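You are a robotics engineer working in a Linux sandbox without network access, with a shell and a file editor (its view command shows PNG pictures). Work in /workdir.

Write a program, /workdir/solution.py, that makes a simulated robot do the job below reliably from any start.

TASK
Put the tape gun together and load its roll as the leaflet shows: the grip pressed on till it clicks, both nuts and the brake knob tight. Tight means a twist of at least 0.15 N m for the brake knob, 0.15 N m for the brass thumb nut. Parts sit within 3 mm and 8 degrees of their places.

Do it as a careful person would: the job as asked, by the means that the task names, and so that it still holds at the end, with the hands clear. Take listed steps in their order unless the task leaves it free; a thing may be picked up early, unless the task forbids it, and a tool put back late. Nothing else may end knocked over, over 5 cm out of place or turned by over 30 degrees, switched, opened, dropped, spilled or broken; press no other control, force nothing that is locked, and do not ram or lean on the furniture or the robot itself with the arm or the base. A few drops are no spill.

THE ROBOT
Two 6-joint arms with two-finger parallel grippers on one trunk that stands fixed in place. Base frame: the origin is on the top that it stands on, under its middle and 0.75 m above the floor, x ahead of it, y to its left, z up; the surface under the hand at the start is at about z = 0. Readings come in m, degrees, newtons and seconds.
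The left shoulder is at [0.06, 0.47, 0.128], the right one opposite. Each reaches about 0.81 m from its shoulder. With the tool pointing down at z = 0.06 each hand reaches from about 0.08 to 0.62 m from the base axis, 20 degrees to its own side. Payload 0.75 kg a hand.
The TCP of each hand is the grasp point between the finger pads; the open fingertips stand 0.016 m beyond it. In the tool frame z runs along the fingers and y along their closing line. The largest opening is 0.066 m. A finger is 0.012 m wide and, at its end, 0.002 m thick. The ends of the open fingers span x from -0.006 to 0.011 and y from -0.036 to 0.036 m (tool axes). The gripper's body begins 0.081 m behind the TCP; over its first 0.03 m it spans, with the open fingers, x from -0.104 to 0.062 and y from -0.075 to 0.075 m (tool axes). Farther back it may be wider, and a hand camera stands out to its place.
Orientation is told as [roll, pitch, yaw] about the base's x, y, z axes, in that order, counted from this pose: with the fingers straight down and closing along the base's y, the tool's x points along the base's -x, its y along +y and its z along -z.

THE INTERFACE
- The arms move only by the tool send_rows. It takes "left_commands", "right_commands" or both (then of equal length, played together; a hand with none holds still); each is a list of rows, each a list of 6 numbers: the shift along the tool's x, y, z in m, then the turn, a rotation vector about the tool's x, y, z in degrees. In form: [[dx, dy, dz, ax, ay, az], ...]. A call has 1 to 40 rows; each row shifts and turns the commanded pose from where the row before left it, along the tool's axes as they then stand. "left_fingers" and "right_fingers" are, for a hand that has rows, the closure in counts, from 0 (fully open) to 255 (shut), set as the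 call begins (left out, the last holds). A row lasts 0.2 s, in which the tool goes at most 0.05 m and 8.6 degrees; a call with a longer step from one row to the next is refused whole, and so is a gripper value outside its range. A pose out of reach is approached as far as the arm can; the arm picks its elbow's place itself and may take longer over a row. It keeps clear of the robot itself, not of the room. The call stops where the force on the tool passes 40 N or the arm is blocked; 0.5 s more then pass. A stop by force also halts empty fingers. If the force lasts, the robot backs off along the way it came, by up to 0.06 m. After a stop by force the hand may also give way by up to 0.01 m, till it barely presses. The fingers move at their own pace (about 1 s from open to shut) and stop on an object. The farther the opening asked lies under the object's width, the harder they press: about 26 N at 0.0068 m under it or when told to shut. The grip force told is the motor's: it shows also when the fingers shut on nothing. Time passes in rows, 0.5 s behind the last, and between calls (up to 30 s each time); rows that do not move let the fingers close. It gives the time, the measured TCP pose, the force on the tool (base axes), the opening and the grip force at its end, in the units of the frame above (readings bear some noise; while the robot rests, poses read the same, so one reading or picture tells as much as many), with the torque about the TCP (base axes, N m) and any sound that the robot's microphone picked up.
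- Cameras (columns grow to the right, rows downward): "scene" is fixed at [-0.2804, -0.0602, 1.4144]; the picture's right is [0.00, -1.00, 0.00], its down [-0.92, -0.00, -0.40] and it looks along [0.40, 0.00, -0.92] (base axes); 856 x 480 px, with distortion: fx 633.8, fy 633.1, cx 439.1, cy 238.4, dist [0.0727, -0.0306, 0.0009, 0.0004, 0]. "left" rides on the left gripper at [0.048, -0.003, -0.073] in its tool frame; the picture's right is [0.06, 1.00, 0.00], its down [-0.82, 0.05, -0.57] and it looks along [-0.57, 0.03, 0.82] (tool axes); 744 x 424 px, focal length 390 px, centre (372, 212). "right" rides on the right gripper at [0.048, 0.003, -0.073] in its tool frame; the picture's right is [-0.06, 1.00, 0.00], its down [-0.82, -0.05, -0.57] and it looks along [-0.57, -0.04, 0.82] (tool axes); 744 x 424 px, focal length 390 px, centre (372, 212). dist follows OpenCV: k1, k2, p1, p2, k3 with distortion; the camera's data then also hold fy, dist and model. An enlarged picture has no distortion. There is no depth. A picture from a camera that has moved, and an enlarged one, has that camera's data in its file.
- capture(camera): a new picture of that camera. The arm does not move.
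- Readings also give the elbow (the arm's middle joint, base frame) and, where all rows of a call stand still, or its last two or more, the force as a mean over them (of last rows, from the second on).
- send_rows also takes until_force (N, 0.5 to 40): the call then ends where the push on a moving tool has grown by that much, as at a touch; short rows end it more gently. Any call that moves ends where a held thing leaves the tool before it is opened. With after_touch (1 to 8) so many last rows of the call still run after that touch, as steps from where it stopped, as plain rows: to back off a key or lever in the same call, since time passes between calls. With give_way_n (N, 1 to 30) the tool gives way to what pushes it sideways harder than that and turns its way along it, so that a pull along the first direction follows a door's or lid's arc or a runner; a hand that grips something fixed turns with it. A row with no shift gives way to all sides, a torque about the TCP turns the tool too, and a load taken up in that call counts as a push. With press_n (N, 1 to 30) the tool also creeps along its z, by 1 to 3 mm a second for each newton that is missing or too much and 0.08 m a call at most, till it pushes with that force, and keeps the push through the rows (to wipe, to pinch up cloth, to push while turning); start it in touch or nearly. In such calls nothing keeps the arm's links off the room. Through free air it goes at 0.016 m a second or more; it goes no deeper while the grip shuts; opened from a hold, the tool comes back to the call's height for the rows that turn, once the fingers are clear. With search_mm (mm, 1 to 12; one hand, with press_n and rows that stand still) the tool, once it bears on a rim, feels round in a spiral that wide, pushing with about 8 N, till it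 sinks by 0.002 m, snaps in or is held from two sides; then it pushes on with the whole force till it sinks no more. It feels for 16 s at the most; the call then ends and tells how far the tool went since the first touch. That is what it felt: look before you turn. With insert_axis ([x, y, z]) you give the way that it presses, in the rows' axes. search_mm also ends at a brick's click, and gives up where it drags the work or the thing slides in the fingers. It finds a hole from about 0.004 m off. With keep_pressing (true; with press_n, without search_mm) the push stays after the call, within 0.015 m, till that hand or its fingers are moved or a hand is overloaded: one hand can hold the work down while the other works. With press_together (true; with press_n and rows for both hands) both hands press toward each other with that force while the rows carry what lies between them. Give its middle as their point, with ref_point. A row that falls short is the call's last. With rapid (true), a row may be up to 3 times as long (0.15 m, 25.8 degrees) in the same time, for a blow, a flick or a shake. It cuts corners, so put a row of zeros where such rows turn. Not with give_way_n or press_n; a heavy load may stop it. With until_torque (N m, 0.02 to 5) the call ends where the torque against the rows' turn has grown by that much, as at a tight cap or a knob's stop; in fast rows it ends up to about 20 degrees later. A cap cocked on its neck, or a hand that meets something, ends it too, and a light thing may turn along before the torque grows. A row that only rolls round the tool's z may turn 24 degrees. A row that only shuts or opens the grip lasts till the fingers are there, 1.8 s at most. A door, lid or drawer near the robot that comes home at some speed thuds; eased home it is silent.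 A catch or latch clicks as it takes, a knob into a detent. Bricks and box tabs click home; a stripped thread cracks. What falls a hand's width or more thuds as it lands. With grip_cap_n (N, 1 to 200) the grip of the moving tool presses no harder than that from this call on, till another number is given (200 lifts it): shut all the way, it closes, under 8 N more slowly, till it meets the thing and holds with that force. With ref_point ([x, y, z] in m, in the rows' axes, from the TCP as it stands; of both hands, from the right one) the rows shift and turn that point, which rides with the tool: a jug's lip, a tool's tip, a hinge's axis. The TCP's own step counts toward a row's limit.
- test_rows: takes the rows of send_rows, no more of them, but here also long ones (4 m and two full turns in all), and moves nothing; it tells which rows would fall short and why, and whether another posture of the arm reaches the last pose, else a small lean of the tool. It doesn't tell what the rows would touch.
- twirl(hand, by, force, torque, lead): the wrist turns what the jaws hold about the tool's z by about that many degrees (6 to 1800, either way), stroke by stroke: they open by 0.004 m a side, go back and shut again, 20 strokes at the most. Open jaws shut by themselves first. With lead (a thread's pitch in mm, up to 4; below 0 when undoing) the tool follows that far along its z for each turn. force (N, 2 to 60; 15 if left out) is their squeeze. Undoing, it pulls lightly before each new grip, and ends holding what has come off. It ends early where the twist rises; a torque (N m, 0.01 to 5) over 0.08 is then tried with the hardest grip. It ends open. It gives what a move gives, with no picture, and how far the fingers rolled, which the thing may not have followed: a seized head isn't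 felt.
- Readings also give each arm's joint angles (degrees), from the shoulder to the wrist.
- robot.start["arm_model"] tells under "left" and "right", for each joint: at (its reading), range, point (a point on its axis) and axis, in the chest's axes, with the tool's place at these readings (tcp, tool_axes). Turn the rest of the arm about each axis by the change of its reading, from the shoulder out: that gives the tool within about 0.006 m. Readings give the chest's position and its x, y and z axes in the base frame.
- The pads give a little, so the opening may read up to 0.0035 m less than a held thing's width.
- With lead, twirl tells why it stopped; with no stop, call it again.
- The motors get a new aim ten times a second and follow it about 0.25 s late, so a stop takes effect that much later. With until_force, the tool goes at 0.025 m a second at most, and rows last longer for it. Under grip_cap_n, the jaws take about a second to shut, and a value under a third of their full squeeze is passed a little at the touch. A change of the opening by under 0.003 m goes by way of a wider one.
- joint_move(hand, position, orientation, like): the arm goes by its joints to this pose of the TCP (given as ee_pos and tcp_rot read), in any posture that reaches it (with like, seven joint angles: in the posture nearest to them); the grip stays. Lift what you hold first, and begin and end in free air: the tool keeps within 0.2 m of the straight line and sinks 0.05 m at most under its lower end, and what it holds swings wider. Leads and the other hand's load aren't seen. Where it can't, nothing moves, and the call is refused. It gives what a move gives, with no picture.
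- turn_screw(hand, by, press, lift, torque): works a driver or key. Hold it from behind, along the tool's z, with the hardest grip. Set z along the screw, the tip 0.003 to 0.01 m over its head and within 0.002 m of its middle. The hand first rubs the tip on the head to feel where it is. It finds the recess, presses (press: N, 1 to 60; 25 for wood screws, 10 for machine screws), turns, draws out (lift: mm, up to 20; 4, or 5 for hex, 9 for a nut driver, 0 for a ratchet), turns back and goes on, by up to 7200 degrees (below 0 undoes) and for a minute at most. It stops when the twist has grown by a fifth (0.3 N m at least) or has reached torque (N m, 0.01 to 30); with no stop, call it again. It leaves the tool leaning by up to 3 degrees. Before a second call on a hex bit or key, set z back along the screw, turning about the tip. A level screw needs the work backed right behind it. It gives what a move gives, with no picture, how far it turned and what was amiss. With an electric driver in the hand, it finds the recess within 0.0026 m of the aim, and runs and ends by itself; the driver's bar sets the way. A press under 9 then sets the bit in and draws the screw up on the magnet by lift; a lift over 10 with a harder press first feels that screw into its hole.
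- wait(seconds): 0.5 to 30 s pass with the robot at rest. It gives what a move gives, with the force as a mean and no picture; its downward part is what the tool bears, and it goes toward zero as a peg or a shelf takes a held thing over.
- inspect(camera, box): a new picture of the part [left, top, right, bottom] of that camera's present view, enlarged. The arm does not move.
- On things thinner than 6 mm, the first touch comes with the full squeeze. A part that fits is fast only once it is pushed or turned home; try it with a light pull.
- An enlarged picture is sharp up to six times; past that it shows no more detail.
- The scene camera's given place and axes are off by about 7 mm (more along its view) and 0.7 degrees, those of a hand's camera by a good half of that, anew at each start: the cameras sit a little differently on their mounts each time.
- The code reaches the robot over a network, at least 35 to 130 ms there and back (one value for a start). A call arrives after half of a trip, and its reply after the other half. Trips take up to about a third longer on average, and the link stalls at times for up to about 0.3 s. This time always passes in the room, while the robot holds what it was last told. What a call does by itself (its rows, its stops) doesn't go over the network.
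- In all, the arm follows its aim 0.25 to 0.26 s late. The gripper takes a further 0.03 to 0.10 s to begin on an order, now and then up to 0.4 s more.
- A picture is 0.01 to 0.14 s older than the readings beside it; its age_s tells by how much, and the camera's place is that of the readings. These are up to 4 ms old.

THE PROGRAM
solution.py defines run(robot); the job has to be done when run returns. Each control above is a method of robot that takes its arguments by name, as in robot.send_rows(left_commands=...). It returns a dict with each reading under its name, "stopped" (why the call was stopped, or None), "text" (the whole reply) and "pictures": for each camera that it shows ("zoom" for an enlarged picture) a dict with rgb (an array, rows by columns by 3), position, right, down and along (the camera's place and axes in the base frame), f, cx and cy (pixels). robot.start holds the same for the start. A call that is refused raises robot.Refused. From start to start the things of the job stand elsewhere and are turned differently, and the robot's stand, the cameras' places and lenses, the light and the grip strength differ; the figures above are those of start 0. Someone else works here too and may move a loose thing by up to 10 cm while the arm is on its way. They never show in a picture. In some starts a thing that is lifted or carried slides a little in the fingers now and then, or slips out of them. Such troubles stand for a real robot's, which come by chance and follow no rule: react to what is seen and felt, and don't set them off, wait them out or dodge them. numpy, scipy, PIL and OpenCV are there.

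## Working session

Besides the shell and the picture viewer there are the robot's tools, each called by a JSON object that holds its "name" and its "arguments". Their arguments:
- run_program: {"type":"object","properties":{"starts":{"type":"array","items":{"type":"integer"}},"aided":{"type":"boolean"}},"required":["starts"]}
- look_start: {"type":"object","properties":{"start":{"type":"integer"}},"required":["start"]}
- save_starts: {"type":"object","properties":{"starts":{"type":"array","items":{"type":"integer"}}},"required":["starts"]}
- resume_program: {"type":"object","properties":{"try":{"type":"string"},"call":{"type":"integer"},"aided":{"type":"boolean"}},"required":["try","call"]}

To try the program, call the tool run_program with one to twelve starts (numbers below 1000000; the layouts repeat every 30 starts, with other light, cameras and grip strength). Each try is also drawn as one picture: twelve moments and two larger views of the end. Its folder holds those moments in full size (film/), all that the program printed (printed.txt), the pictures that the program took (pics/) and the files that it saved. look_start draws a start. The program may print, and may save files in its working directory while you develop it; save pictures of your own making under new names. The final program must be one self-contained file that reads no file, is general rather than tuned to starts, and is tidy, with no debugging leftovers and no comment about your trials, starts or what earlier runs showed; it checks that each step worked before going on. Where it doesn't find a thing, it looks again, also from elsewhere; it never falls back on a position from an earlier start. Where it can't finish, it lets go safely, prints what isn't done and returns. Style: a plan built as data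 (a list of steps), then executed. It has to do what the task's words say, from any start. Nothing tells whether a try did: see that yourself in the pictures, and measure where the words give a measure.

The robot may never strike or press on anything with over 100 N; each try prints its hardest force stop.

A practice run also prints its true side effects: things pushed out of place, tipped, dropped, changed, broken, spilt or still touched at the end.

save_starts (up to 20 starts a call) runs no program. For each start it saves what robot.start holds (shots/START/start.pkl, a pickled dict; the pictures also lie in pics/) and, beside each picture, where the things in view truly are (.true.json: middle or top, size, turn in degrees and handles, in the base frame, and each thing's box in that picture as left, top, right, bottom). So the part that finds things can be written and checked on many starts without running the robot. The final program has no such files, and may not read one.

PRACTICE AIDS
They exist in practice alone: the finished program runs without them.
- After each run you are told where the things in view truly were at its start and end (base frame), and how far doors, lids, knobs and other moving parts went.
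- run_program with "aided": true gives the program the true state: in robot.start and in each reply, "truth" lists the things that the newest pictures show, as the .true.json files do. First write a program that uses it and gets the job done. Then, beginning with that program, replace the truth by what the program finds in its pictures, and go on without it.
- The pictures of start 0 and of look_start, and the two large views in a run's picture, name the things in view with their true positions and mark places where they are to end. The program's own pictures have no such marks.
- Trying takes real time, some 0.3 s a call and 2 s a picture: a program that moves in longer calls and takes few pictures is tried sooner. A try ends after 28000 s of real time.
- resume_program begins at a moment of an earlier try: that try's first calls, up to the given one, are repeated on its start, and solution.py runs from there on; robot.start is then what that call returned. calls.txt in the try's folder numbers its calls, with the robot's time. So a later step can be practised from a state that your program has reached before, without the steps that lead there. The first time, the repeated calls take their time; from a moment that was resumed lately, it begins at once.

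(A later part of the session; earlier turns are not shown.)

```bash
cd /workdir; cat dev/src/e_job.py | sed -n 1,520p
```

```text
# ------------------------------------------------------------------ parts

@dataclass
class Part:
    """A part's seat on the frame, the heights at which it meets an edge of its post, and its thread's pitch (mm)."""
    seat: tuple
    edges: tuple
    pitch: float = 0
    clicks: bool = False

    def drop(self, edge=0):
        """How far it goes down from an edge."""
        return (self.edges[edge] - self.seat[2]) * MM


@dataclass
class Hold:
    """How a shape is gripped (mm, degrees): its width there, the fingertips' height above its bottom, the
    hand's turn from the shape's, the spot gripped and how far along the tool's x that spot lies."""
    width: float
    tips: float
    yaw: float = 0
    spot: tuple = (0, 0)
    along: float = TIP_X / MM

    def grasps(self, leaning=False):
        """The poses that the tool may have in the shape's frame."""
        turns = [about_y(PICK_LEAN)] if leaning else [about_z(self.yaw * DEG), about_z(self.yaw * DEG + np.pi)]
        return [shift(*np.multiply([*self.spot, self.tips], MM)) @ turn @ shift(self.along * MM, 0, TIP_Z) @ DOWN
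                for turn in turns]


PARTS = {
    "grip": Part((135.5, 5, HANDLE_TOP), (PEG_TOP,), clicks=True),
    "guide roller": Part((*INNER_POST, PLATE_TOP), (STUD_TOP, SHOULDER_TOP)),
    "press roller": Part((*MIDDLE_POST, PLATE_TOP), (PIN_TOP, SHOULDER_TOP)),
    "wiper": Part((-5, -113, PLATE_TOP), (STUD_TOP, SHOULDER_TOP)),
    "side bar": Part((*MIDDLE_POST, SHOULDER_TOP), (STUD_TOP,)),
    "first nut": Part((*INNER_POST, SHOULDER_TOP + 6), (STUD_TOP,), pitch=1),
    "second nut": Part((*CORNER_POST, SHOULDER_TOP + 6), (STUD_TOP,), pitch=1),
    "washer": Part((0, 0, PLATE_TOP), (AXLE_TOP,)),
    "hub": Part((0, 0, 7.8), (AXLE_TOP,)),
    "roll": Part((0, 0, 10.8), (AXLE_TOP,)),
    "disc": Part((0, 0, 60.8), (AXLE_TOP,)),
    "spring": Part((0, 0, SPRING_SEAT), (AXLE_TOP,)),
    "knob": Part((0, 0, 83), (AXLE_TOP,), pitch=1.25),
}
HOLDS = {
    "grip": Hold(34, 3.5, along=-19),
    "guide roller": Hold(18, 32),
    "press roller": Hold(32, 32),
    "wiper": Hold(16.5, 32, yaw=90),
    "side bar": Hold(24.3, 1, yaw=34.6),
    "nut": Hold(24, 1.2, along=0),
    "washer": Hold(40, 0.3),
    "hub": Hold(22, 43.5),
    "roll": Hold(17, 33, spot=(0, 46.5)),
    "disc": Hold(24, 4.5),
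    "spring": Hold(14, 3),
    "knob": Hold(32, 3, yaw=90, along=0),
    "nut upside down": Hold(24, 3.3, spot=(-1.5, 0)),
    "nut on its side": Hold(24, 8.5, spot=(-2, 0)),
    "knob upside down": Hold(33, 3.5, spot=(-2, 0)),
    "knob on its side": Hold(34.5, 12, spot=(-2.5, 0)),
    "spring on its side": Hold(14, 3.5),
    "guide roller on its side": Hold(18, 5.5, spot=(16, 0)),
    "press roller on its side": Hold(32, 11, spot=(16, 0)),
}

# A fallen part is taken with the hand leaning one way and set down with it leaning the other way.
PICK_LEAN, TURN_OVER = 32 * DEG, -78 * DEG
LEANING_RISE = 0.13
TRUNK = np.vstack([np.c_[circle(0.06), np.full(48, z)] for z in np.arange(0.02, 0.3, 0.04)])

# The fingertips on the grip: in its middle to press it on, and at its end, leaning out of the
# other hand's way, to hold the frame down.
FINGERTIPS = shift(z=TIP_Z) @ DOWN @ shift(x=-TIP_X)
GRIP_MIDDLE = shift(0.1355, 0.005, 0.032) @ FINGERTIPS
GRIP_END = shift(0.17, 0.005, 0.034) @ about_y(32 * DEG) @ FINGERTIPS
CLOSE_VIEWS = (0.18, -10, 15), (0.2, -55, 10), (0.22, 25, 25)
SEARCH_SPOTS = [*((x, y) for y in (-0.36, -0.22, -0.07, 0.07, 0.22, 0.36) for x in (0.2, 0.34)),
                (0.04, -0.24), (0.04, 0.24)]
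VANTAGES = np.array([(0, 0), (25, 0), (50, 0), (75, 0), (100, 0), (0, 50), (0, -50), (0, 90), (0, -90)]) * MM
NUDGES = np.array([(0, 0), (0, 0), (1, 0), (-0.5, 0.9), (-0.5, -0.9), (-1.3, 0), (0.7, 1.2), (0.7, -1.2)]) * MM
JIGGLES = np.vstack([NUDGES[:1], NUDGES, -0.6 * NUDGES[2:]])
TIGHT = 0.15           # N m
HOLD_DOWN = 18         # N
STROKE_END = 150 * DEG
TURNING_TIPS = 3.3 * MM


def nearer_hand(y):
    return "left" if y > 0 else "right"


def symmetries(name):
    return np.arange(0, 359 * DEG, shape_of(name).period or 15 * DEG)


def seats(name):
    """The part's possible poses on the frame."""
    return [shift(*np.multiply(PARTS[name].seat, MM)) @ about_z(turn) for turn in symmetries(name)]


def doubt(name, across, up, tilt, turn):
    """Standard deviations of a part's pose; the turn of a round part is never in question."""
    return sigmas(across, up, tilt, turn if shape_of(name).period else 0)


def hold_of(name):
    return HOLDS[kind_of(name)]


def above_tips(name):
    """How far the part stands up between the fingers that hold it."""
    return shape_of(name).height - hold_of(name).tips * MM


def finger_points(opening):
    """Points on both fingers, in the tool's frame."""
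    return np.array([(x, side * (opening / 2 / MM + y), 16 - up) for side in (-1, 1) for up in range(0, 61, 6)
                     for x in np.linspace(-1.7 - 0.354 * up, 8.4 + 0.2 * up, 4)
                     for y in (0.098 * up, 1.7 + 0.44 * up)]) * MM


# -------------------------------------------------------------------- job

class Job:
    def __init__(self, robot):
        self.world, self.arms, self.sounds = World(), {}, []
        for hand in HANDS:
            self.arms[hand] = Arm(robot, self.world, hand, self.arms, self.sounds)
        self.staying = set()      # hands that are parked or hold the frame
        self.disturbed = set()    # kinds of parts that may have fallen over
        self.last_seen, self.origin, self.failed_grips = {}, {}, []

    # ---- getting about

    def held_by(self, hand):
        return [name for name in self.world.things if self.world.parent(name) == hand]

    def outline(self, name):
        return moved(self.world.place(name), shape_of(name).points)

    def obstacles(self, but=None):
        """Points on all things that no hand holds."""
        return np.vstack([np.zeros((0, 3))] + [self.outline(name) for name in self.world.things
                                               if name != but and self.world.parent(name) not in HANDS])

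    def floor(self, hand, goal, start=None):
        """The least height of the tool at which it and its load pass over what stands on the way."""
        tool = self.arms[hand].tool()
        start = (tool if start is None else start)[:2, 3]
        fingers = moved(tool, finger_points(FULL_OPENING))
        own = np.vstack([fingers, *map(self.outline, self.held_by(hand))]) - tool[:3, 3]
        radius = 0.17 if max(lean(tool), lean(goal)) > 28 * DEG else np.hypot(*own.T[:2]).max() + 10 * MM
        way, points = goal[:2, 3] - start, self.obstacles()
        share = np.clip((points[:, :2] - start) @ way / (way @ way + 1e-9), 0, 1)
        apart = np.linalg.norm(points[:, :2] - start - share[:, None] * way, axis=1)
        return points[apart < radius, 2].max(initial=25 * MM) + 10 * MM - own[:, 2].min()

    def go(self, hand, goal, opening=None):
        self.park(OTHER[hand])
        self.staying.discard(hand)
        self.arms[hand].travel(goal, self.floor(hand, goal), opening)

    def park(self, hand):
        if hand not in self.staying:
            goal = shift(0.22, 0.36 * SIDE[hand], 0.24) @ DOWN
            self.arms[hand].travel(goal, self.floor(hand, goal))
            self.staying.add(hand)

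    def look_at(self, hand, point, away, yaw=0, pitch=20):
        """Takes a picture of a point from so far away, leaning toward the shoulder as far as the reach asks."""
        mount = self.world.mount(hand, self.world.mean)
        tool = about_z(yaw * DEG) @ about_y(pitch * DEG) @ DOWN
        tool = shift(*point - (tool @ mount @ shift(z=away))[:3, 3]) @ tool
        axis = np.cross((0, 0, 1), shoulder(hand) - point)
        for slant in np.arange(0, 45, 4) * DEG:
            goal = turned_about(point, slant * axis / np.linalg.norm(axis)) @ tool
            goal = at_height(goal, max(goal[2, 3], self.floor(hand, goal, goal) + SAG))
            if within_reach(hand, goal, elbow=42) and (goal[0, 3] > 0.12 or abs(goal[1, 3]) > 0.16):
                self.go(hand, goal, FULL_OPENING)
                return self.arms[hand].view()
        return None

    def views(self, hand, point, viewpoints):
        """Pictures of a point, one after the other, from those viewpoints that the arm reaches."""
        return filter(None, (self.look_at(hand, point, *viewpoint) for viewpoint in viewpoints))

    # ---- finding things

    def assembly(self):
        return ["frame"] + [name for name in self.world.things if self.world.parent(name) == "frame"]

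    def frame_middle(self):
        return (self.world.place("frame") @ shift(0.05, -0.05))[:3, 3]

    def calibrate(self, hand):
        """Learns the arm's and its camera's errors from the fingers and from views of the frame."""
        world, seen, fingers = self.world, 0, False
        for viewpoint in ((0.33, 0, 15), (0.27, 25, 0), (0.24, -25, 25), (0.25, -70, 10), (0.2, -30, 0),
                          (0.2, 15, 15), (0.3, -45, 20), (0.3, 10, 10), (0.24, -10, 5)):
            known = "frame" in world.things
            middle = self.frame_middle() if known else np.array([0.28, 0, 0])
            view = self.look_at(hand, middle, *viewpoint)
            if view is None:
                continue
            fingers |= bool(world.track(view, [hand], reach=6 if fingers else 30, share=0.85))
            if known:
                seen += bool(world.find(view, ["frame"], "frame", 0.06, 10 * DEG))
            else:
                seen += bool(world.discover(view, ["frame"], shift(*middle), 0.18))
            if seen >= 6 and fingers:
                break
        if seen < 4 or not fingers:
            raise Trouble(f"the {hand} camera does not find the frame")

    def survey(self, hand):
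        """Looks over this hand's side of the bench for the parts."""
        middle = np.array([0.28, 0.26 * SIDE[hand], 0.008])
        self.scan(self.look_at(hand, middle, 0.33, 0, 25), shift(*middle), 0.17)

    def scan(self, view, around, span, sought=None):
        """Forgets the loose parts that a picture fails to show, and looks in it for all that are missing."""
        world = self.world
        for name in [name for name in world.things if name != "frame" and world.parent(name) is None]:
            if distance(world.place(name), around) < span:
                fit = world.fit(view, [name], 8)
                if fit.visible[name] > 25 and not fit.shows(name, 0.5):
                    self.forget(name)
        for name in PARTS:
            if not self.guise(name) and (name == sought or kind_of(name) not in self.disturbed):
                self.spot(view, name, around, span)

    def spot(self, view, name, around, span):
        """Looks in a picture for a part, however it may have come to lie."""
        disturbed = kind_of(name) in self.disturbed
        return self.world.discover(view, guises(name) if disturbed else [name], around, span, disturbed=disturbed)

    def guise(self, name):
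        """The name under which a part is known, if it is."""
        return next((guise for guise in guises(name) if guise in self.world.things), None)

    def forget(self, name):
        self.last_seen[part_of(name)] = self.world.place(name)
        del self.world.things[name]

    def lose(self, name, why):
        """Forgets where a part is, so that it will be searched for, and returns the trouble."""
        self.forget(name)
        return Trouble(f"the {part_of(name)} {why}")

    def search(self, name):
        """Looks for a part on its post, round where it was last seen, then all over the bench."""
        last, spots = self.last_seen.get(name), SEARCH_SPOTS
        if last is not None:
            if distance(last, self.world.place("frame") @ seats(name)[0]) < 0.03 and self.search_post(name):
                return
            spots = [last[:2, 3]] + sorted(spots, key=lambda spot: np.linalg.norm(spot - last[:2, 3]))
        for away, yaw in ((0.27, 0), (0.22, -50)):
            for x, y in spots:
                view = self.look_at(nearer_hand(y), np.array([x, y, BOARD_TOP]), away, yaw, 25)
                if view:
                    self.scan(view, shift(x, y, BOARD_TOP), 0.14, name)
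                if self.guise(name) and self.identify(name):
                    return
        self.disturbed.add(kind_of(name))
        raise Trouble(f"the {name} is nowhere to be seen")

    def identify(self, name):
        """Looks at a part from close by till two pictures agree on how it lies; else forgets it.
        That shows best at a slant, but for the spring from straight above."""
        world, verdicts, pitches = self.world, [], (33, 15, -5) if name == "spring" else (-5, 15, -20)
        spot = world.place(self.guise(name))[:3, 3]
        viewpoints = [(0.17, yaw, pitch) for pitch in pitches for yaw in (0, -50, 40, -95, -25, -130, 100)]
        for view in islice(self.views(nearer_hand(spot[1]), spot, viewpoints), 5):
            verdicts.append(self.spot(view, name, stance(world.place(self.guise(name))), 0.02))
            if verdicts[-1] and verdicts[-1] in verdicts[:-1]:
                return True
            if verdicts == [None] * 3:
                break
        del world.things[self.guise(name)]
        return False

    def search_post(self, name):
        """Looks from several sides whether a part is anywhere along its post."""
        world, seat, shape = self.world, seats(name)[0], shape_of(name)
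        point = (world.place("frame") @ seat @ shift(z=shape.height / 2))[:3, 3]
        for view in self.views("left", point, CLOSE_VIEWS):
            self.sight_frame(view)
            for height in np.arange(0, PARTS[name].drop(), 4 * MM):
                world.put(name, "frame", shift(z=height) @ seat, doubt(name, 0.6, 2, 1, 20 if PARTS[name].pitch else 2))
                back = inverse(world.camera("left")) @ world.place(name)
                if name == "spring":
                    if world.coiled(view):
                        return True
                elif view.painted(back, shape.paint, np.zeros((1, 3)))[0] and world.track(view, [name], share=0.7):
                    return True
            del world.things[name]
        return False

    def sight_frame(self, view, far=False):
        """Takes in the frame, which a touch may have shifted (or someone, a long way), and what is on it.
        Returns what shows."""
        world, outlined = self.world, [name for name in self.assembly() if name != "spring"]
        world.loosen("frame", sigmas(0.7, 0, 0, 0.4))
        shown = world.follow(view, outlined, sigmas(3.5, 0, 0, 2))
        if far and "frame" not in shown:
            world.loosen("frame", sigmas(40, 0, 0, 10))
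            finds = (world.find(view, outlined, name, 0.12, 45 * DEG) for name in ("grip", "frame") if name in outlined)
            shown = next(filter(None, finds), [])
        return shown + ["spring"] if shown and "spring" in self.assembly() and world.coiled(view) else shown

    def seek_frame(self, view):
        return self.sight_frame(view, far=True)

    def locate_frame(self):
        for hand in [hand for hand in HANDS if not self.held_by(hand)]:
            views = self.views(hand, self.frame_middle(), ((0.27, 0, 20), (0.33, -35, 15), (0.33, 20, 10)))
            if any(map(self.seek_frame, views)):
                return
        raise Trouble("the frame is nowhere to be seen")

    def in_place(self, name, screwed_down):
        """Whether the part, as last seen, sits on its seat or, not yet screwed down, on its thread."""
        part, local = PARTS[name], self.world.local(name)
        off = local[:3, 3] - np.multiply(part.seat, MM)
        highest = part.drop() if part.pitch and not screwed_down else 2.5 * MM
        return np.linalg.norm(off[:2]) < 2.5 * MM and -3 * MM < off[2] < highest and lean(local) < 5 * DEG

    def check(self, hand, name, screwed_down=False):
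        """Sees that a mounted part is in place, if need be from several sides."""
        point = (self.world.place(name) @ shift(z=shape_of(name).height / 2))[:3, 3]
        seen = False
        for shown in chain([self.sight_frame(self.arms[hand].view())],
                           map(self.seek_frame, self.views(hand, point, CLOSE_VIEWS))):
            seen |= name in shown
            if name in shown and self.in_place(name, screwed_down):
                return
        raise Trouble(f"the {name} is off its seat") if seen else self.lose(name, "does not show on the frame")

    # ---- choosing a grip

    def possible(self, hand, tool, name, rise):
        """Whether the arm reaches this pose and so far above it, and a leaning gripper's body has room there."""
        if lean(tool) > 20 * DEG:
            x, y, z = moved(inverse(tool), np.vstack([TRUNK, self.obstacles(name)])).T
            if ((x > -0.112) & (x < 0.07) & (np.abs(y) < 0.083) & (z < -0.073)).any():
                return False
            rise = LEANING_RISE
        return within_reach(hand, tool) and within_reach(hand, shift(z=rise) @ tool)

    def awkwardness(self, hand, tool, name, opening, rise):
        """The cost of a pose of the tool: infinite if impossible, high near other things or facing the window."""
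        if not self.possible(hand, tool, name, rise):
            return np.inf
        points, gap = moved(tool, finger_points(opening)), 1.0
        for other in self.world.things:
            if other != name and self.world.parent(other) not in HANDS:
                local = moved(inverse(self.world.place(other)), points)
                for planes in shape_of(other).solids:
                    beside = planes[np.abs(planes[:, 2]) < 0.5]
                    under = local[local[:, 2] < -planes[planes[:, 2].argmax(), 3] - 0.5 * MM]
                    gap = (under @ beside[:, :3].T + beside[:, 3]).max(1).min(initial=gap)
        body = moved(tool, np.array([(x, y, -0.081) for x in (-0.104, 0.062) for y in (-0.075, 0.075)]))
        near_leaflet = (body[:, 0] - 0.5 * body[:, 2]).max() - 0.40
        yaw = heading(tool) / DEG
        failures = sum(distance(tool, failed) < 0.015 and abs(wrapped(yaw - heading(failed) / DEG, 180)) < 40
                       for failed in self.failed_grips)
        return (abs(wrapped(yaw + 10, 360)) + 3 * max(0, 60 - abs(wrapped(yaw - 95, 360))) + 300 * failures
                + 60 * max(0, 8 - gap / MM) + 10 * max(0, near_leaflet / MM))

    def best_end(self, hand, name, grasp, ends, rise):
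        """The cheapest of these poses for a part held so: its cost and its index."""
        opening = (hold_of(name).width + 10) * MM
        costs = [self.awkwardness(hand, end @ grasp, name, opening, rise) for end in ends]
        return min(zip(costs, range(len(costs))), default=(np.inf, 0))

    def best_grip(self, name, ends, rise, leaning=False):
        """The cheapest way to take the part to one of these poses: cost, hand, the part's turn and the grasp."""
        starts = [stance(self.world.place(name)) @ about_z(turn) for turn in symmetries(name)]
        options = []
        for hand in HANDS:
            for grasp in hold_of(name).grasps(leaning):
                cost, start = self.best_end(hand, name, grasp, starts, 0.04)
                options.append((cost + self.best_end(hand, name, grasp, ends, rise)[0],
                                hand, symmetries(name)[start], grasp))
        return min(options, key=lambda option: option[0])

    def turning_places(self, name):
        """Free poses between the boards and the robot at which a hand can lean either way."""
        others = self.obstacles(name)[:, :2]
        spots = [(x, y * SIDE[hand]) for hand in HANDS for x in (0.08, 0.05) for y in (0.2, 0.24, 0.16)]
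        places = [upright((*spot, 0), yaw * DEG) for spot in spots for yaw in range(-180, 180, 15)
                  if np.linalg.norm(others - spot, axis=1).min() > 0.05]
        return [place for place in places
                if all(self.possible(nearer_hand(place[1, 3]), place @ about_y(angle) @ FINGERTIPS, name, 0)
                       for angle in (PICK_LEAN, PICK_LEAN + TURN_OVER))]

    def spare_places(self, name):
        """Free poses on the bench, by the frame, that both hands reach; for a large part, where it came from."""
        if name != part_of(name):
            return self.turning_places(name)
        others = self.obstacles(name)[:, :2]

        def room(spot):
            reached = all(within_reach(hand, shift(*spot, 0.1) @ DOWN) for hand in HANDS)
            return reached * min(np.linalg.norm(others - spot, axis=1).min(), 0.07) - 0.1 * abs(spot[1])

        spots = [(x, y) for x in np.arange(0.17, 0.4, 0.01) for y in np.arange(-0.07, 0.075, 0.01)]
        spot = max(spots, key=room)
        place = upright((*spot, 0), heading(self.world.place("frame")))
        if room(spot) < shape_of(name).radius + 5 * MM:
            place = self.origin.get(name, place)
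        return [place @ about_z(turn) for turn in symmetries(name)]

    # ---- handling

    def pick(self, name, hand, turn, grasp):
        world, arm, hold = self.world, self.arms[hand], hold_of(name)
        opening, clear = min((hold.width + 12) * MM, FULL_OPENING), above_tips(name)
        world.put(name, None, world.place(name) @ about_z(turn), resting(name))

        def goal(rise=0.0):
            return shift(z=rise) @ stance(world.place(name)) @ grasp

        def require(condition, why="is not where it was"):
            if not condition:
                self.failed_grips.append(goal())
                raise self.lose(name, why)

        self.go(hand, goal(clear + 0.04), FULL_OPENING)
        require(world.discover(arm.view(), [name], stance(world.place(name)), 0.02, 15 * DEG, name in self.disturbed))
        arm.approach(goal(clear + 0.012))
        require(name in world.track(arm.view(), [name, hand]))
        self.disturbed.add(kind_of(name))
        arm.set_fingers(opening)
        arm.approach(goal(clear + 0.006))
        arm.sink(goal(), 5 * MM, 8 * MM)
        require(world.track(arm.view(), [name]))
        arm.settle(goal(), across=0.8 * MM, up=1.2 * MM)
        if arm.miss(goal())[0][2] > -3 * MM:
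            arm.set_fingers(0)
        require(self.grips(hand, name), "was missed by the fingers")
        self.origin.setdefault(name, levelled(world.place(name)))
        local = inverse(arm.tool()) @ world.place(name)
        local = shift(y=-moved(local, np.array([*hold.spot, hold.tips]) * MM)[1]) @ local
        world.put(name, hand, local, doubt(name, 0.8, 0.8, 1.2, 2))
        arm.lift(0.025)
        self.sight_load(hand, name)

    def grips(self, hand, name):
        return abs(self.arms[hand].opening / MM + 1.5 - hold_of(name).width) < 3.5

    def sight_load(self, hand, name):
        """Looks how the part lies in the fingers, and returns the picture. Coils blend with what shows
        behind them, so after the first look a spring is watched only for sliding down."""
        world, view, held = self.world, self.arms[hand].view(), self.grips(hand, name)
        if held and part_of(name) == "spring":
            world.follow(view, [name], doubt(name, 0, 3, 0, 0))
            world.put(name, hand, world.local(name), doubt(name, 0, 0.5, 0, 0))
            return view
        world.loosen(name, doubt(name, 0.3, 0.3, 0.5, 0.3))
        if not (held and world.follow(view, [name], doubt(name, 2, 3.5, 4, 3))):
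            raise Trouble(f"the {part_of(name)} has slipped in the fingers")
        return view

    def release(self, hand, name):
        arm = self.arms[hand]
        arm.play([shift(z=max(0, arm.push() - 5 * MM)) @ arm.aim])
        arm.set_fingers(arm.opening + 10 * MM)
        arm.lift(max(above_tips(name) + 0.02, self.floor(hand, arm.tool()) - arm.tool()[2, 3]), stride=0.02)
        arm.set_fingers(FULL_OPENING)

    def set_down(self, hand, name, ends):
        """Stands the held part on the bench."""
        arm, grasp = self.arms[hand], inverse(self.world.local(name))
        goal = ends[self.best_end(hand, name, grasp, ends, 0.02)[1]] @ grasp
        self.go(hand, shift(z=0.025) @ goal)
        arm.approach(shift(z=0.012) @ goal)
        arm.sink(goal, -2 * MM, 4 * MM)
        place = at_height(levelled(self.world.place(name)), ends[0][2, 3])
        self.world.put(name, None, place, doubt(name, 1, 1.5, 1, 1))
        self.release(hand, name)

    def fetch(self, name, ends, rise, leaning=False):
        """Gets the part into a hand that can take it to one of the ends, if need be by way of a spare place."""
        cost, *way = self.best_grip(name, ends, rise, leaning)
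        if cost == np.inf:
            spare = self.spare_places(name)
            cost, *way = self.best_grip(name, spare, 0.02)
            if cost < np.inf:
                self.pick(name, *way)
                self.set_down(way[0], name, spare)
                cost, *way = self.best_grip(name, ends, rise, leaning)
        if cost == np.inf:
            raise Trouble(f"no hand can take the {part_of(name)} from where it lies")
        self.pick(name, *way)
        return way[0]

    def turn_over(self, name):
        """Gives a fallen part a quarter turn toward standing upright."""
        turned = about_y(TURN_OVER) @ shift(z=-shape_of(name).height / 2)
        turned = shift(z=-moved(turned, shape_of(name).points)[:, 2].min()) @ turned
        ends = [place @ turned for place in self.turning_places(name)]
        self.set_down(self.fetch(name, ends, 0, leaning=True), name, ends)
        self.forget(name)

    def retrieve(self, name):
        """Finds a part that has been lost from sight, and stands it up if it has fallen over."""
        for _ in range(4):
            if not self.guise(name):
                self.search(name)
            if self.guise(name) == name:
                return
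            self.turn_over(self.guise(name))
        raise Trouble(f"the {name} does not stand up")

    # ---- putting a part on
```

```bash
cd /workdir; cat dev/src/e_job.py | sed -n 520,780p; cat dev/src/f_plan.py
```

```text
    # ---- putting a part on

    def vantages(self, hand, goal):
        """Poses near the goal, first those from which most of the frame shows past the fingers and their load."""
        world, arm, options = self.world, self.arms[hand], []
        for offset in VANTAGES:
            tool = goal @ shift(*offset)
            if offset.any():
                tool = at_height(tool, max(tool[2, 3], self.floor(hand, tool, goal) + 0.01))
            if within_reach(hand, tool, elbow=25) or not offset.any():
                world.read_tool[hand] = world.reading_for(hand, tool)
                edges = sum(world.visible_edges(arm.last_view, name, world.mean)[:, 9].sum() / (1 + (name == "grip"))
                            for name in self.assembly())
                world.read_tool[hand] = arm.read
                options.append((min(edges, 90) - 100 * (edges < 25) - offset[0] * 300 - abs(offset[1]) * 700, tool))
        return [tool for _, tool in sorted(options, key=lambda option: -option[0])]

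    def carried(self, name, seat, rise=0.0):
        """The tool's pose with its load so far above this seat."""
        return shift(z=rise) @ self.world.place("frame") @ seat @ inverse(self.world.local(name))

    def bring_over(self, hand, name, seat):
        """Takes the held part to just above its post."""
        arm, drop = self.arms[hand], PARTS[name].drop()
        for vantage in self.vantages(hand, self.carried(name, seat, drop + 0.03))[:3]:
            self.go(hand, vantage)
            if self.sight_frame(self.sight_load(hand, name)):
                break
        else:
            raise Trouble("the frame is not where it was")
        above = self.carried(name, seat, drop + 0.025)
        if distance(arm.tool(), above) > 0.012:
            arm.approach(at_height(above, max(arm.tool()[2, 3], above[2, 3])))
        arm.approach(self.carried(name, seat, drop + 0.012))

    def ease_past(self, hand, name, seat, edge):
        """Lowers the held part past an edge so high above its seat; if it lands on it, tries close by."""
        arm, past = self.arms[hand], edge - (2 * MM if PARTS[name].pitch else min(5 * MM, edge / 2))
        for nudge in NUDGES:
            self.sight_frame(self.sight_load(hand, name))
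            spot = shift(*nudge) @ seat
            if arm.miss(self.carried(name, spot, edge + 0.005))[0][2] < -2 * MM:
                arm.approach(self.carried(name, spot, edge + 0.005))
            arm.settle(self.carried(name, spot, edge + 0.004), across=0.5 * MM, up=2.2 * MM)
            hover = arm.aim
            if arm.sink(self.carried(name, spot), past, 3 * MM) <= past + 0.7 * MM:
                return spot
            arm.play([shift(z=0.009) @ hover])
        raise Trouble(f"the {name} does not go onto its post")

    def lower(self, hand, name, seat):
        """Takes the part down its post and returns its height above the seat. If it catches on the
        ledge under a thread, it is shaken on the spot and then with a bias to one side after another."""
        arm, part = self.arms[hand], PARTS[name]
        for edge in range(len(part.edges)):
            spot = self.ease_past(hand, name, seat, part.drop(edge))
        height = arm.sink(self.carried(name, spot), 0.5 * MM, 2 * MM if part.pitch else 10 * MM)
        for nudge in JIGGLES:
            if height < 5 * MM or part.pitch or part.clicks:
                return height
            lighter = max(0, arm.push()) + 2 * MM * (arm.support() > 8)
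            arm.shake(arm.steered(self.carried(name, shift(*nudge) @ spot), lighter, gain=1.6))
            height = arm.sink(self.carried(name, spot), 0.5 * MM, 6 * MM)
        if height > 9 * MM:
            raise Trouble(f"the {name} sticks on its post")
        return height

    def latched(self):
        return [sound for sound in self.sounds if sound in ("snap", "click", "pop")][-1:] not in ([], ["pop"])

    def touch_grip(self, spot):
        """Sets the right hand's fingertips on the grip."""
        arm = self.arms["right"]
        self.go("right", shift(z=0.04) @ self.world.place("frame") @ spot, FULL_OPENING)
        if "grip" not in self.sight_frame(arm.view()):
            raise Trouble("the grip does not show on the handle")
        top = self.world.place("frame") @ spot
        arm.set_fingers(10 * MM)
        arm.approach(shift(z=0.012) @ top)
        if abs(arm.sink(top, -6 * MM, 3 * MM)) > 5.5 * MM:
            raise Trouble("the fingers do not meet the grip")

    def press_grip(self):
        """Presses on the grip, unless it has clicked and not come loose since."""
        if self.latched():
            return
        arm = self.arms["right"]
        self.touch_grip(GRIP_MIDDLE)
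        for force in (15, 25):
            if not self.latched():
                arm.send([STILL] * 8, press_n=force)
        arm.lift(0.035)
        arm.set_fingers(FULL_OPENING)
        if not self.latched():
            raise Trouble("the grip does not click")

    def mount(self, name):
        """Takes a part to its seat and lets go; one with a thread is only started on it. Returns the hand."""
        world, part = self.world, PARTS[name]
        ends = [world.place("frame") @ seat for seat in seats(name)]
        hand = self.fetch(name, ends, part.drop() + 0.02)
        arm = self.arms[hand]
        seat = seats(name)[self.best_end(hand, name, inverse(world.local(name)), ends, part.drop() + 0.015)[1]]
        self.bring_over(hand, name, seat)
        height, held = self.lower(hand, name, seat), world.local(name)
        turn = STROKE_END - arm.wrist() if part.pitch else 0
        place = shift(z=height) @ seat @ about_z(-turn) if part.pitch else seat
        world.put(name, "frame", place, doubt(name, 0.6, 2, 1, 3))
        if turn:
            arm.play([arm.aim @ held @ about_z(-angle) @ inverse(held) for angle in np.arange(0, turn, 7.5 * DEG)])
        self.release(hand, name)
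        return hand

    def fit(self, name):
        self.retrieve(name)
        hand = "left" if name in self.assembly() and self.in_place(name, screwed_down=False) else self.mount(name)
        if PARTS[name].clicks and not self.latched():
            self.press_grip()
            hand = "right"
        self.check(hand, name)

    # ---- tightening

    def hold_frame(self):
        """The right hand holds the frame down on the bench, so that it cannot turn along."""
        self.touch_grip(GRIP_END)
        self.arms["right"].bear_down(HOLD_DOWN)
        self.staying.add("right")

    def over(self, name, yaw, rise=0.0):
        """The tool's pose for turning a part, or so far above it."""
        return upright(self.world.place(name)[:3, 3], yaw) @ shift(z=TURNING_TIPS + TIP_Z + rise) @ DOWN

    def take_anew(self, name, wrist):
        """The left hand lets go of the part, turns to about this angle of the wrist and grips it again.
        Any stop takes away the right hand's push, so that is renewed."""
        world, arm, hold, period = self.world, self.arms["left"], hold_of(name), shape_of(name).period
        arm.set_fingers((hold.width + 13) * MM)
        if self.arms["right"].unpressed is None:
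            self.arms["right"].bear_down(HOLD_DOWN)
        world.loosen(name, doubt(name, 0.1, 0.7, 0.2, 3))
        if name not in self.sight_frame(arm.view()):
            raise Trouble(f"the {name} is not where it was")
        if abs(self.arms["right"].miss(world.place("frame") @ GRIP_END)[0][2] + 1.5 * MM) > 6.5 * MM:
            raise Trouble("the right hand has slipped off the grip")
        angle = wrist - arm.wrist()
        if period:
            angle += wrapped(heading(arm.tool()) - angle - heading(world.place(name)) - hold.yaw * DEG, period)
        arm.roll(angle)
        goal = self.over(name, heading(arm.tool()))
        arm.settle(goal, across=1.1 * MM, up=1.5 * MM, tries=6)
        arm.sink(goal, 2.2 * MM, 3 * MM)
        arm.relax()
        arm.set_fingers(0)
        if not self.grips("left", name):
            raise Trouble(f"the {name} was missed by the fingers")

    def turn(self, name, angle, **options):
        """Turns the gripped part down its thread; tells whether the whole turn was made."""
        world = self.world
        loose = world.local(name)[2, 3] / MM - PARTS[name].seat[2] > 3
        turned = self.arms["left"].roll(angle, stride=(20 if loose else 8.5) * DEG, **options)
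        parent, base = world.things[name]
        world.things[name] = parent, shift(z=-turned / (2 * np.pi) * PARTS[name].pitch * MM) @ base @ about_z(-turned)
        return turned == angle

    def snug_up(self, name, friction):
        """Turns in small steps till the twist is ample, or is enough and the fingers slip. Returns it."""
        self.take_anew(name, -40 * DEG)
        twists = [0.0]
        for _ in range(14):
            self.turn(name, 3 * DEG)
            twists.append(self.arms["left"].twist() - friction)
            most = np.mean(sorted(twists)[-2:])
            if most > 1.4 * TIGHT or most > max(1.2 * TIGHT, twists[-1] + 0.07):
                break
        return most

    def screw_down(self, name):
        """Turns a part stroke by stroke till it stops, then snugs it up with as many as three grips."""
        arm, free_twists, yaw = self.arms["left"], [0.05], heading(self.world.place("frame"))
        for _ in range(round(PARTS[name].drop() / MM / PARTS[name].pitch * 1.3) + 4):
            self.take_anew(name, -135 * DEG)
            if abs(wrapped(heading(self.world.place("frame")) - yaw)) > 8 * DEG:
                raise Trouble("the frame turns along")
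            if self.turn(name, STROKE_END - arm.wrist(), until_torque=0.8 * TIGHT):
                free_twists.append(arm.twist())
                continue
            twists = [self.snug_up(name, np.median(free_twists))]
            while len(twists) < 3 and 0.5 * TIGHT < max(twists) < 1.25 * TIGHT:
                twists.append(self.snug_up(name, np.median(free_twists)))
            if max(twists) > 1.1 * TIGHT:
                return
        raise Trouble(f"the {name} does not come tight")

    def tighten(self, name):
        """The left hand screws a part down while the right one keeps the frame from turning along."""
        arm = self.arms["left"]
        if name not in self.assembly():
            self.fit(name)
        self.hold_frame()
        self.go("left", self.over(name, -20 * DEG, 0.045), FULL_OPENING)
        if name not in self.sight_frame(arm.view()):
            raise self.lose(name, "does not show on its thread")
        arm.set_fingers((hold_of(name).width + 13) * MM)
        arm.approach(self.over(name, -20 * DEG, above_tips(name) + 0.008))
        arm.sink(self.over(name, -20 * DEG), 4 * MM, 6 * MM)
        self.screw_down(name)
        self.raise_hands()
        self.world.loosen(name, doubt(name, 0.1, 1, 0.2, 10))
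        self.check("left", name, screwed_down=True)

    # ---- winding up

    def raise_hands(self):
        """Opens and lifts each hand that carries nothing."""
        for hand in ("left", "right"):
            arm = self.arms[hand]
            arm.ease_off()
            for name in self.held_by(hand):
                if arm.opening < 3 * MM:
                    self.lose(name, "has slipped out")
            if not self.held_by(hand) and arm.read[2, 3] < 0.16:
                arm.set_fingers(arm.opening + 12 * MM)
                arm.lift(0.04)
                arm.set_fingers(FULL_OPENING)
                self.staying.discard(hand)

    def unload(self):
        for hand in HANDS:
            for name in self.held_by(hand):
                self.set_down(hand, name, self.spare_places(name))

    def recover(self):
        self.raise_hands()
        for arm in self.arms.values():
            arm.aim_known = False
        if "frame" in self.world.things:
            self.locate_frame()
        self.unload()

    def inspect(self, hand):
        """Looks the finished tape gun over."""
        self.press_grip()
        shown = set()
        for view in self.views(hand, self.frame_middle() + (0, 0, 0.04), ((0.24, 0, 15), (0.24, -50, 10))):
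            shown.update(self.sight_frame(view))
        wrong = [name for name in PARTS if name in shown and not self.in_place(name, screwed_down=True)]
        if wrong or "frame" not in shown:
            raise Trouble(f"not in place: {', '.join(wrong) or 'frame'}")

    def withdraw(self):
        self.raise_hands()
        self.unload()
        for hand in HANDS:
            self.park(hand)
# ------------------------------------------------------------------- plan

@dataclass
class Step:
    title: str
    action: object
    subject: str


PLAN = [
    Step("measure the right arm's errors", Job.calibrate, "right"),
    Step("look over the right side", Job.survey, "right"),
    Step("measure the left arm's errors", Job.calibrate, "left"),
    Step("look over the left side", Job.survey, "left"),
    Step("press the grip on", Job.fit, "grip"),
    Step("put the guide roller on", Job.fit, "guide roller"),
    Step("put the press roller on", Job.fit, "press roller"),
    Step("put the wiper on", Job.fit, "wiper"),
    Step("put the side bar on", Job.fit, "side bar"),
    Step("start the first nut", Job.fit, "first nut"),
    Step("tighten the first nut", Job.tighten, "first nut"),
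    Step("start the second nut", Job.fit, "second nut"),
    Step("tighten the second nut", Job.tighten, "second nut"),
    Step("put the brake washer on", Job.fit, "washer"),
    Step("put the hub on", Job.fit, "hub"),
    Step("load the roll", Job.fit, "roll"),
    Step("put the retaining disc on", Job.fit, "disc"),
    Step("put the brake spring on", Job.fit, "spring"),
    Step("start the brake knob", Job.fit, "knob"),
    Step("tighten the brake knob", Job.tighten, "knob"),
    Step("look the tape gun over", Job.inspect, "left"),
]
TRIES = 8


def carry_out(job, step, troubles):
    """Tries a step till it works; tells whether it did."""
    for attempt in range(TRIES):
        try:
            if attempt:
                job.recover()
            step.action(job, step.subject)
            return True
        except troubles as trouble:
            print(f"{step.title}: {trouble}")
    return False


def run(robot):
    job, troubles, remaining = Job(robot), (Trouble, robot.Refused), list(PLAN)
    while remaining and carry_out(job, remaining[0], troubles):
        remaining.pop(0)
    try:
        job.withdraw()
    except troubles as trouble:
        print(f"withdrawing the hands: {trouble}")
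    print("Not done: " + "; ".join(step.title for step in remaining) if remaining else "The tape gun is together.")
```

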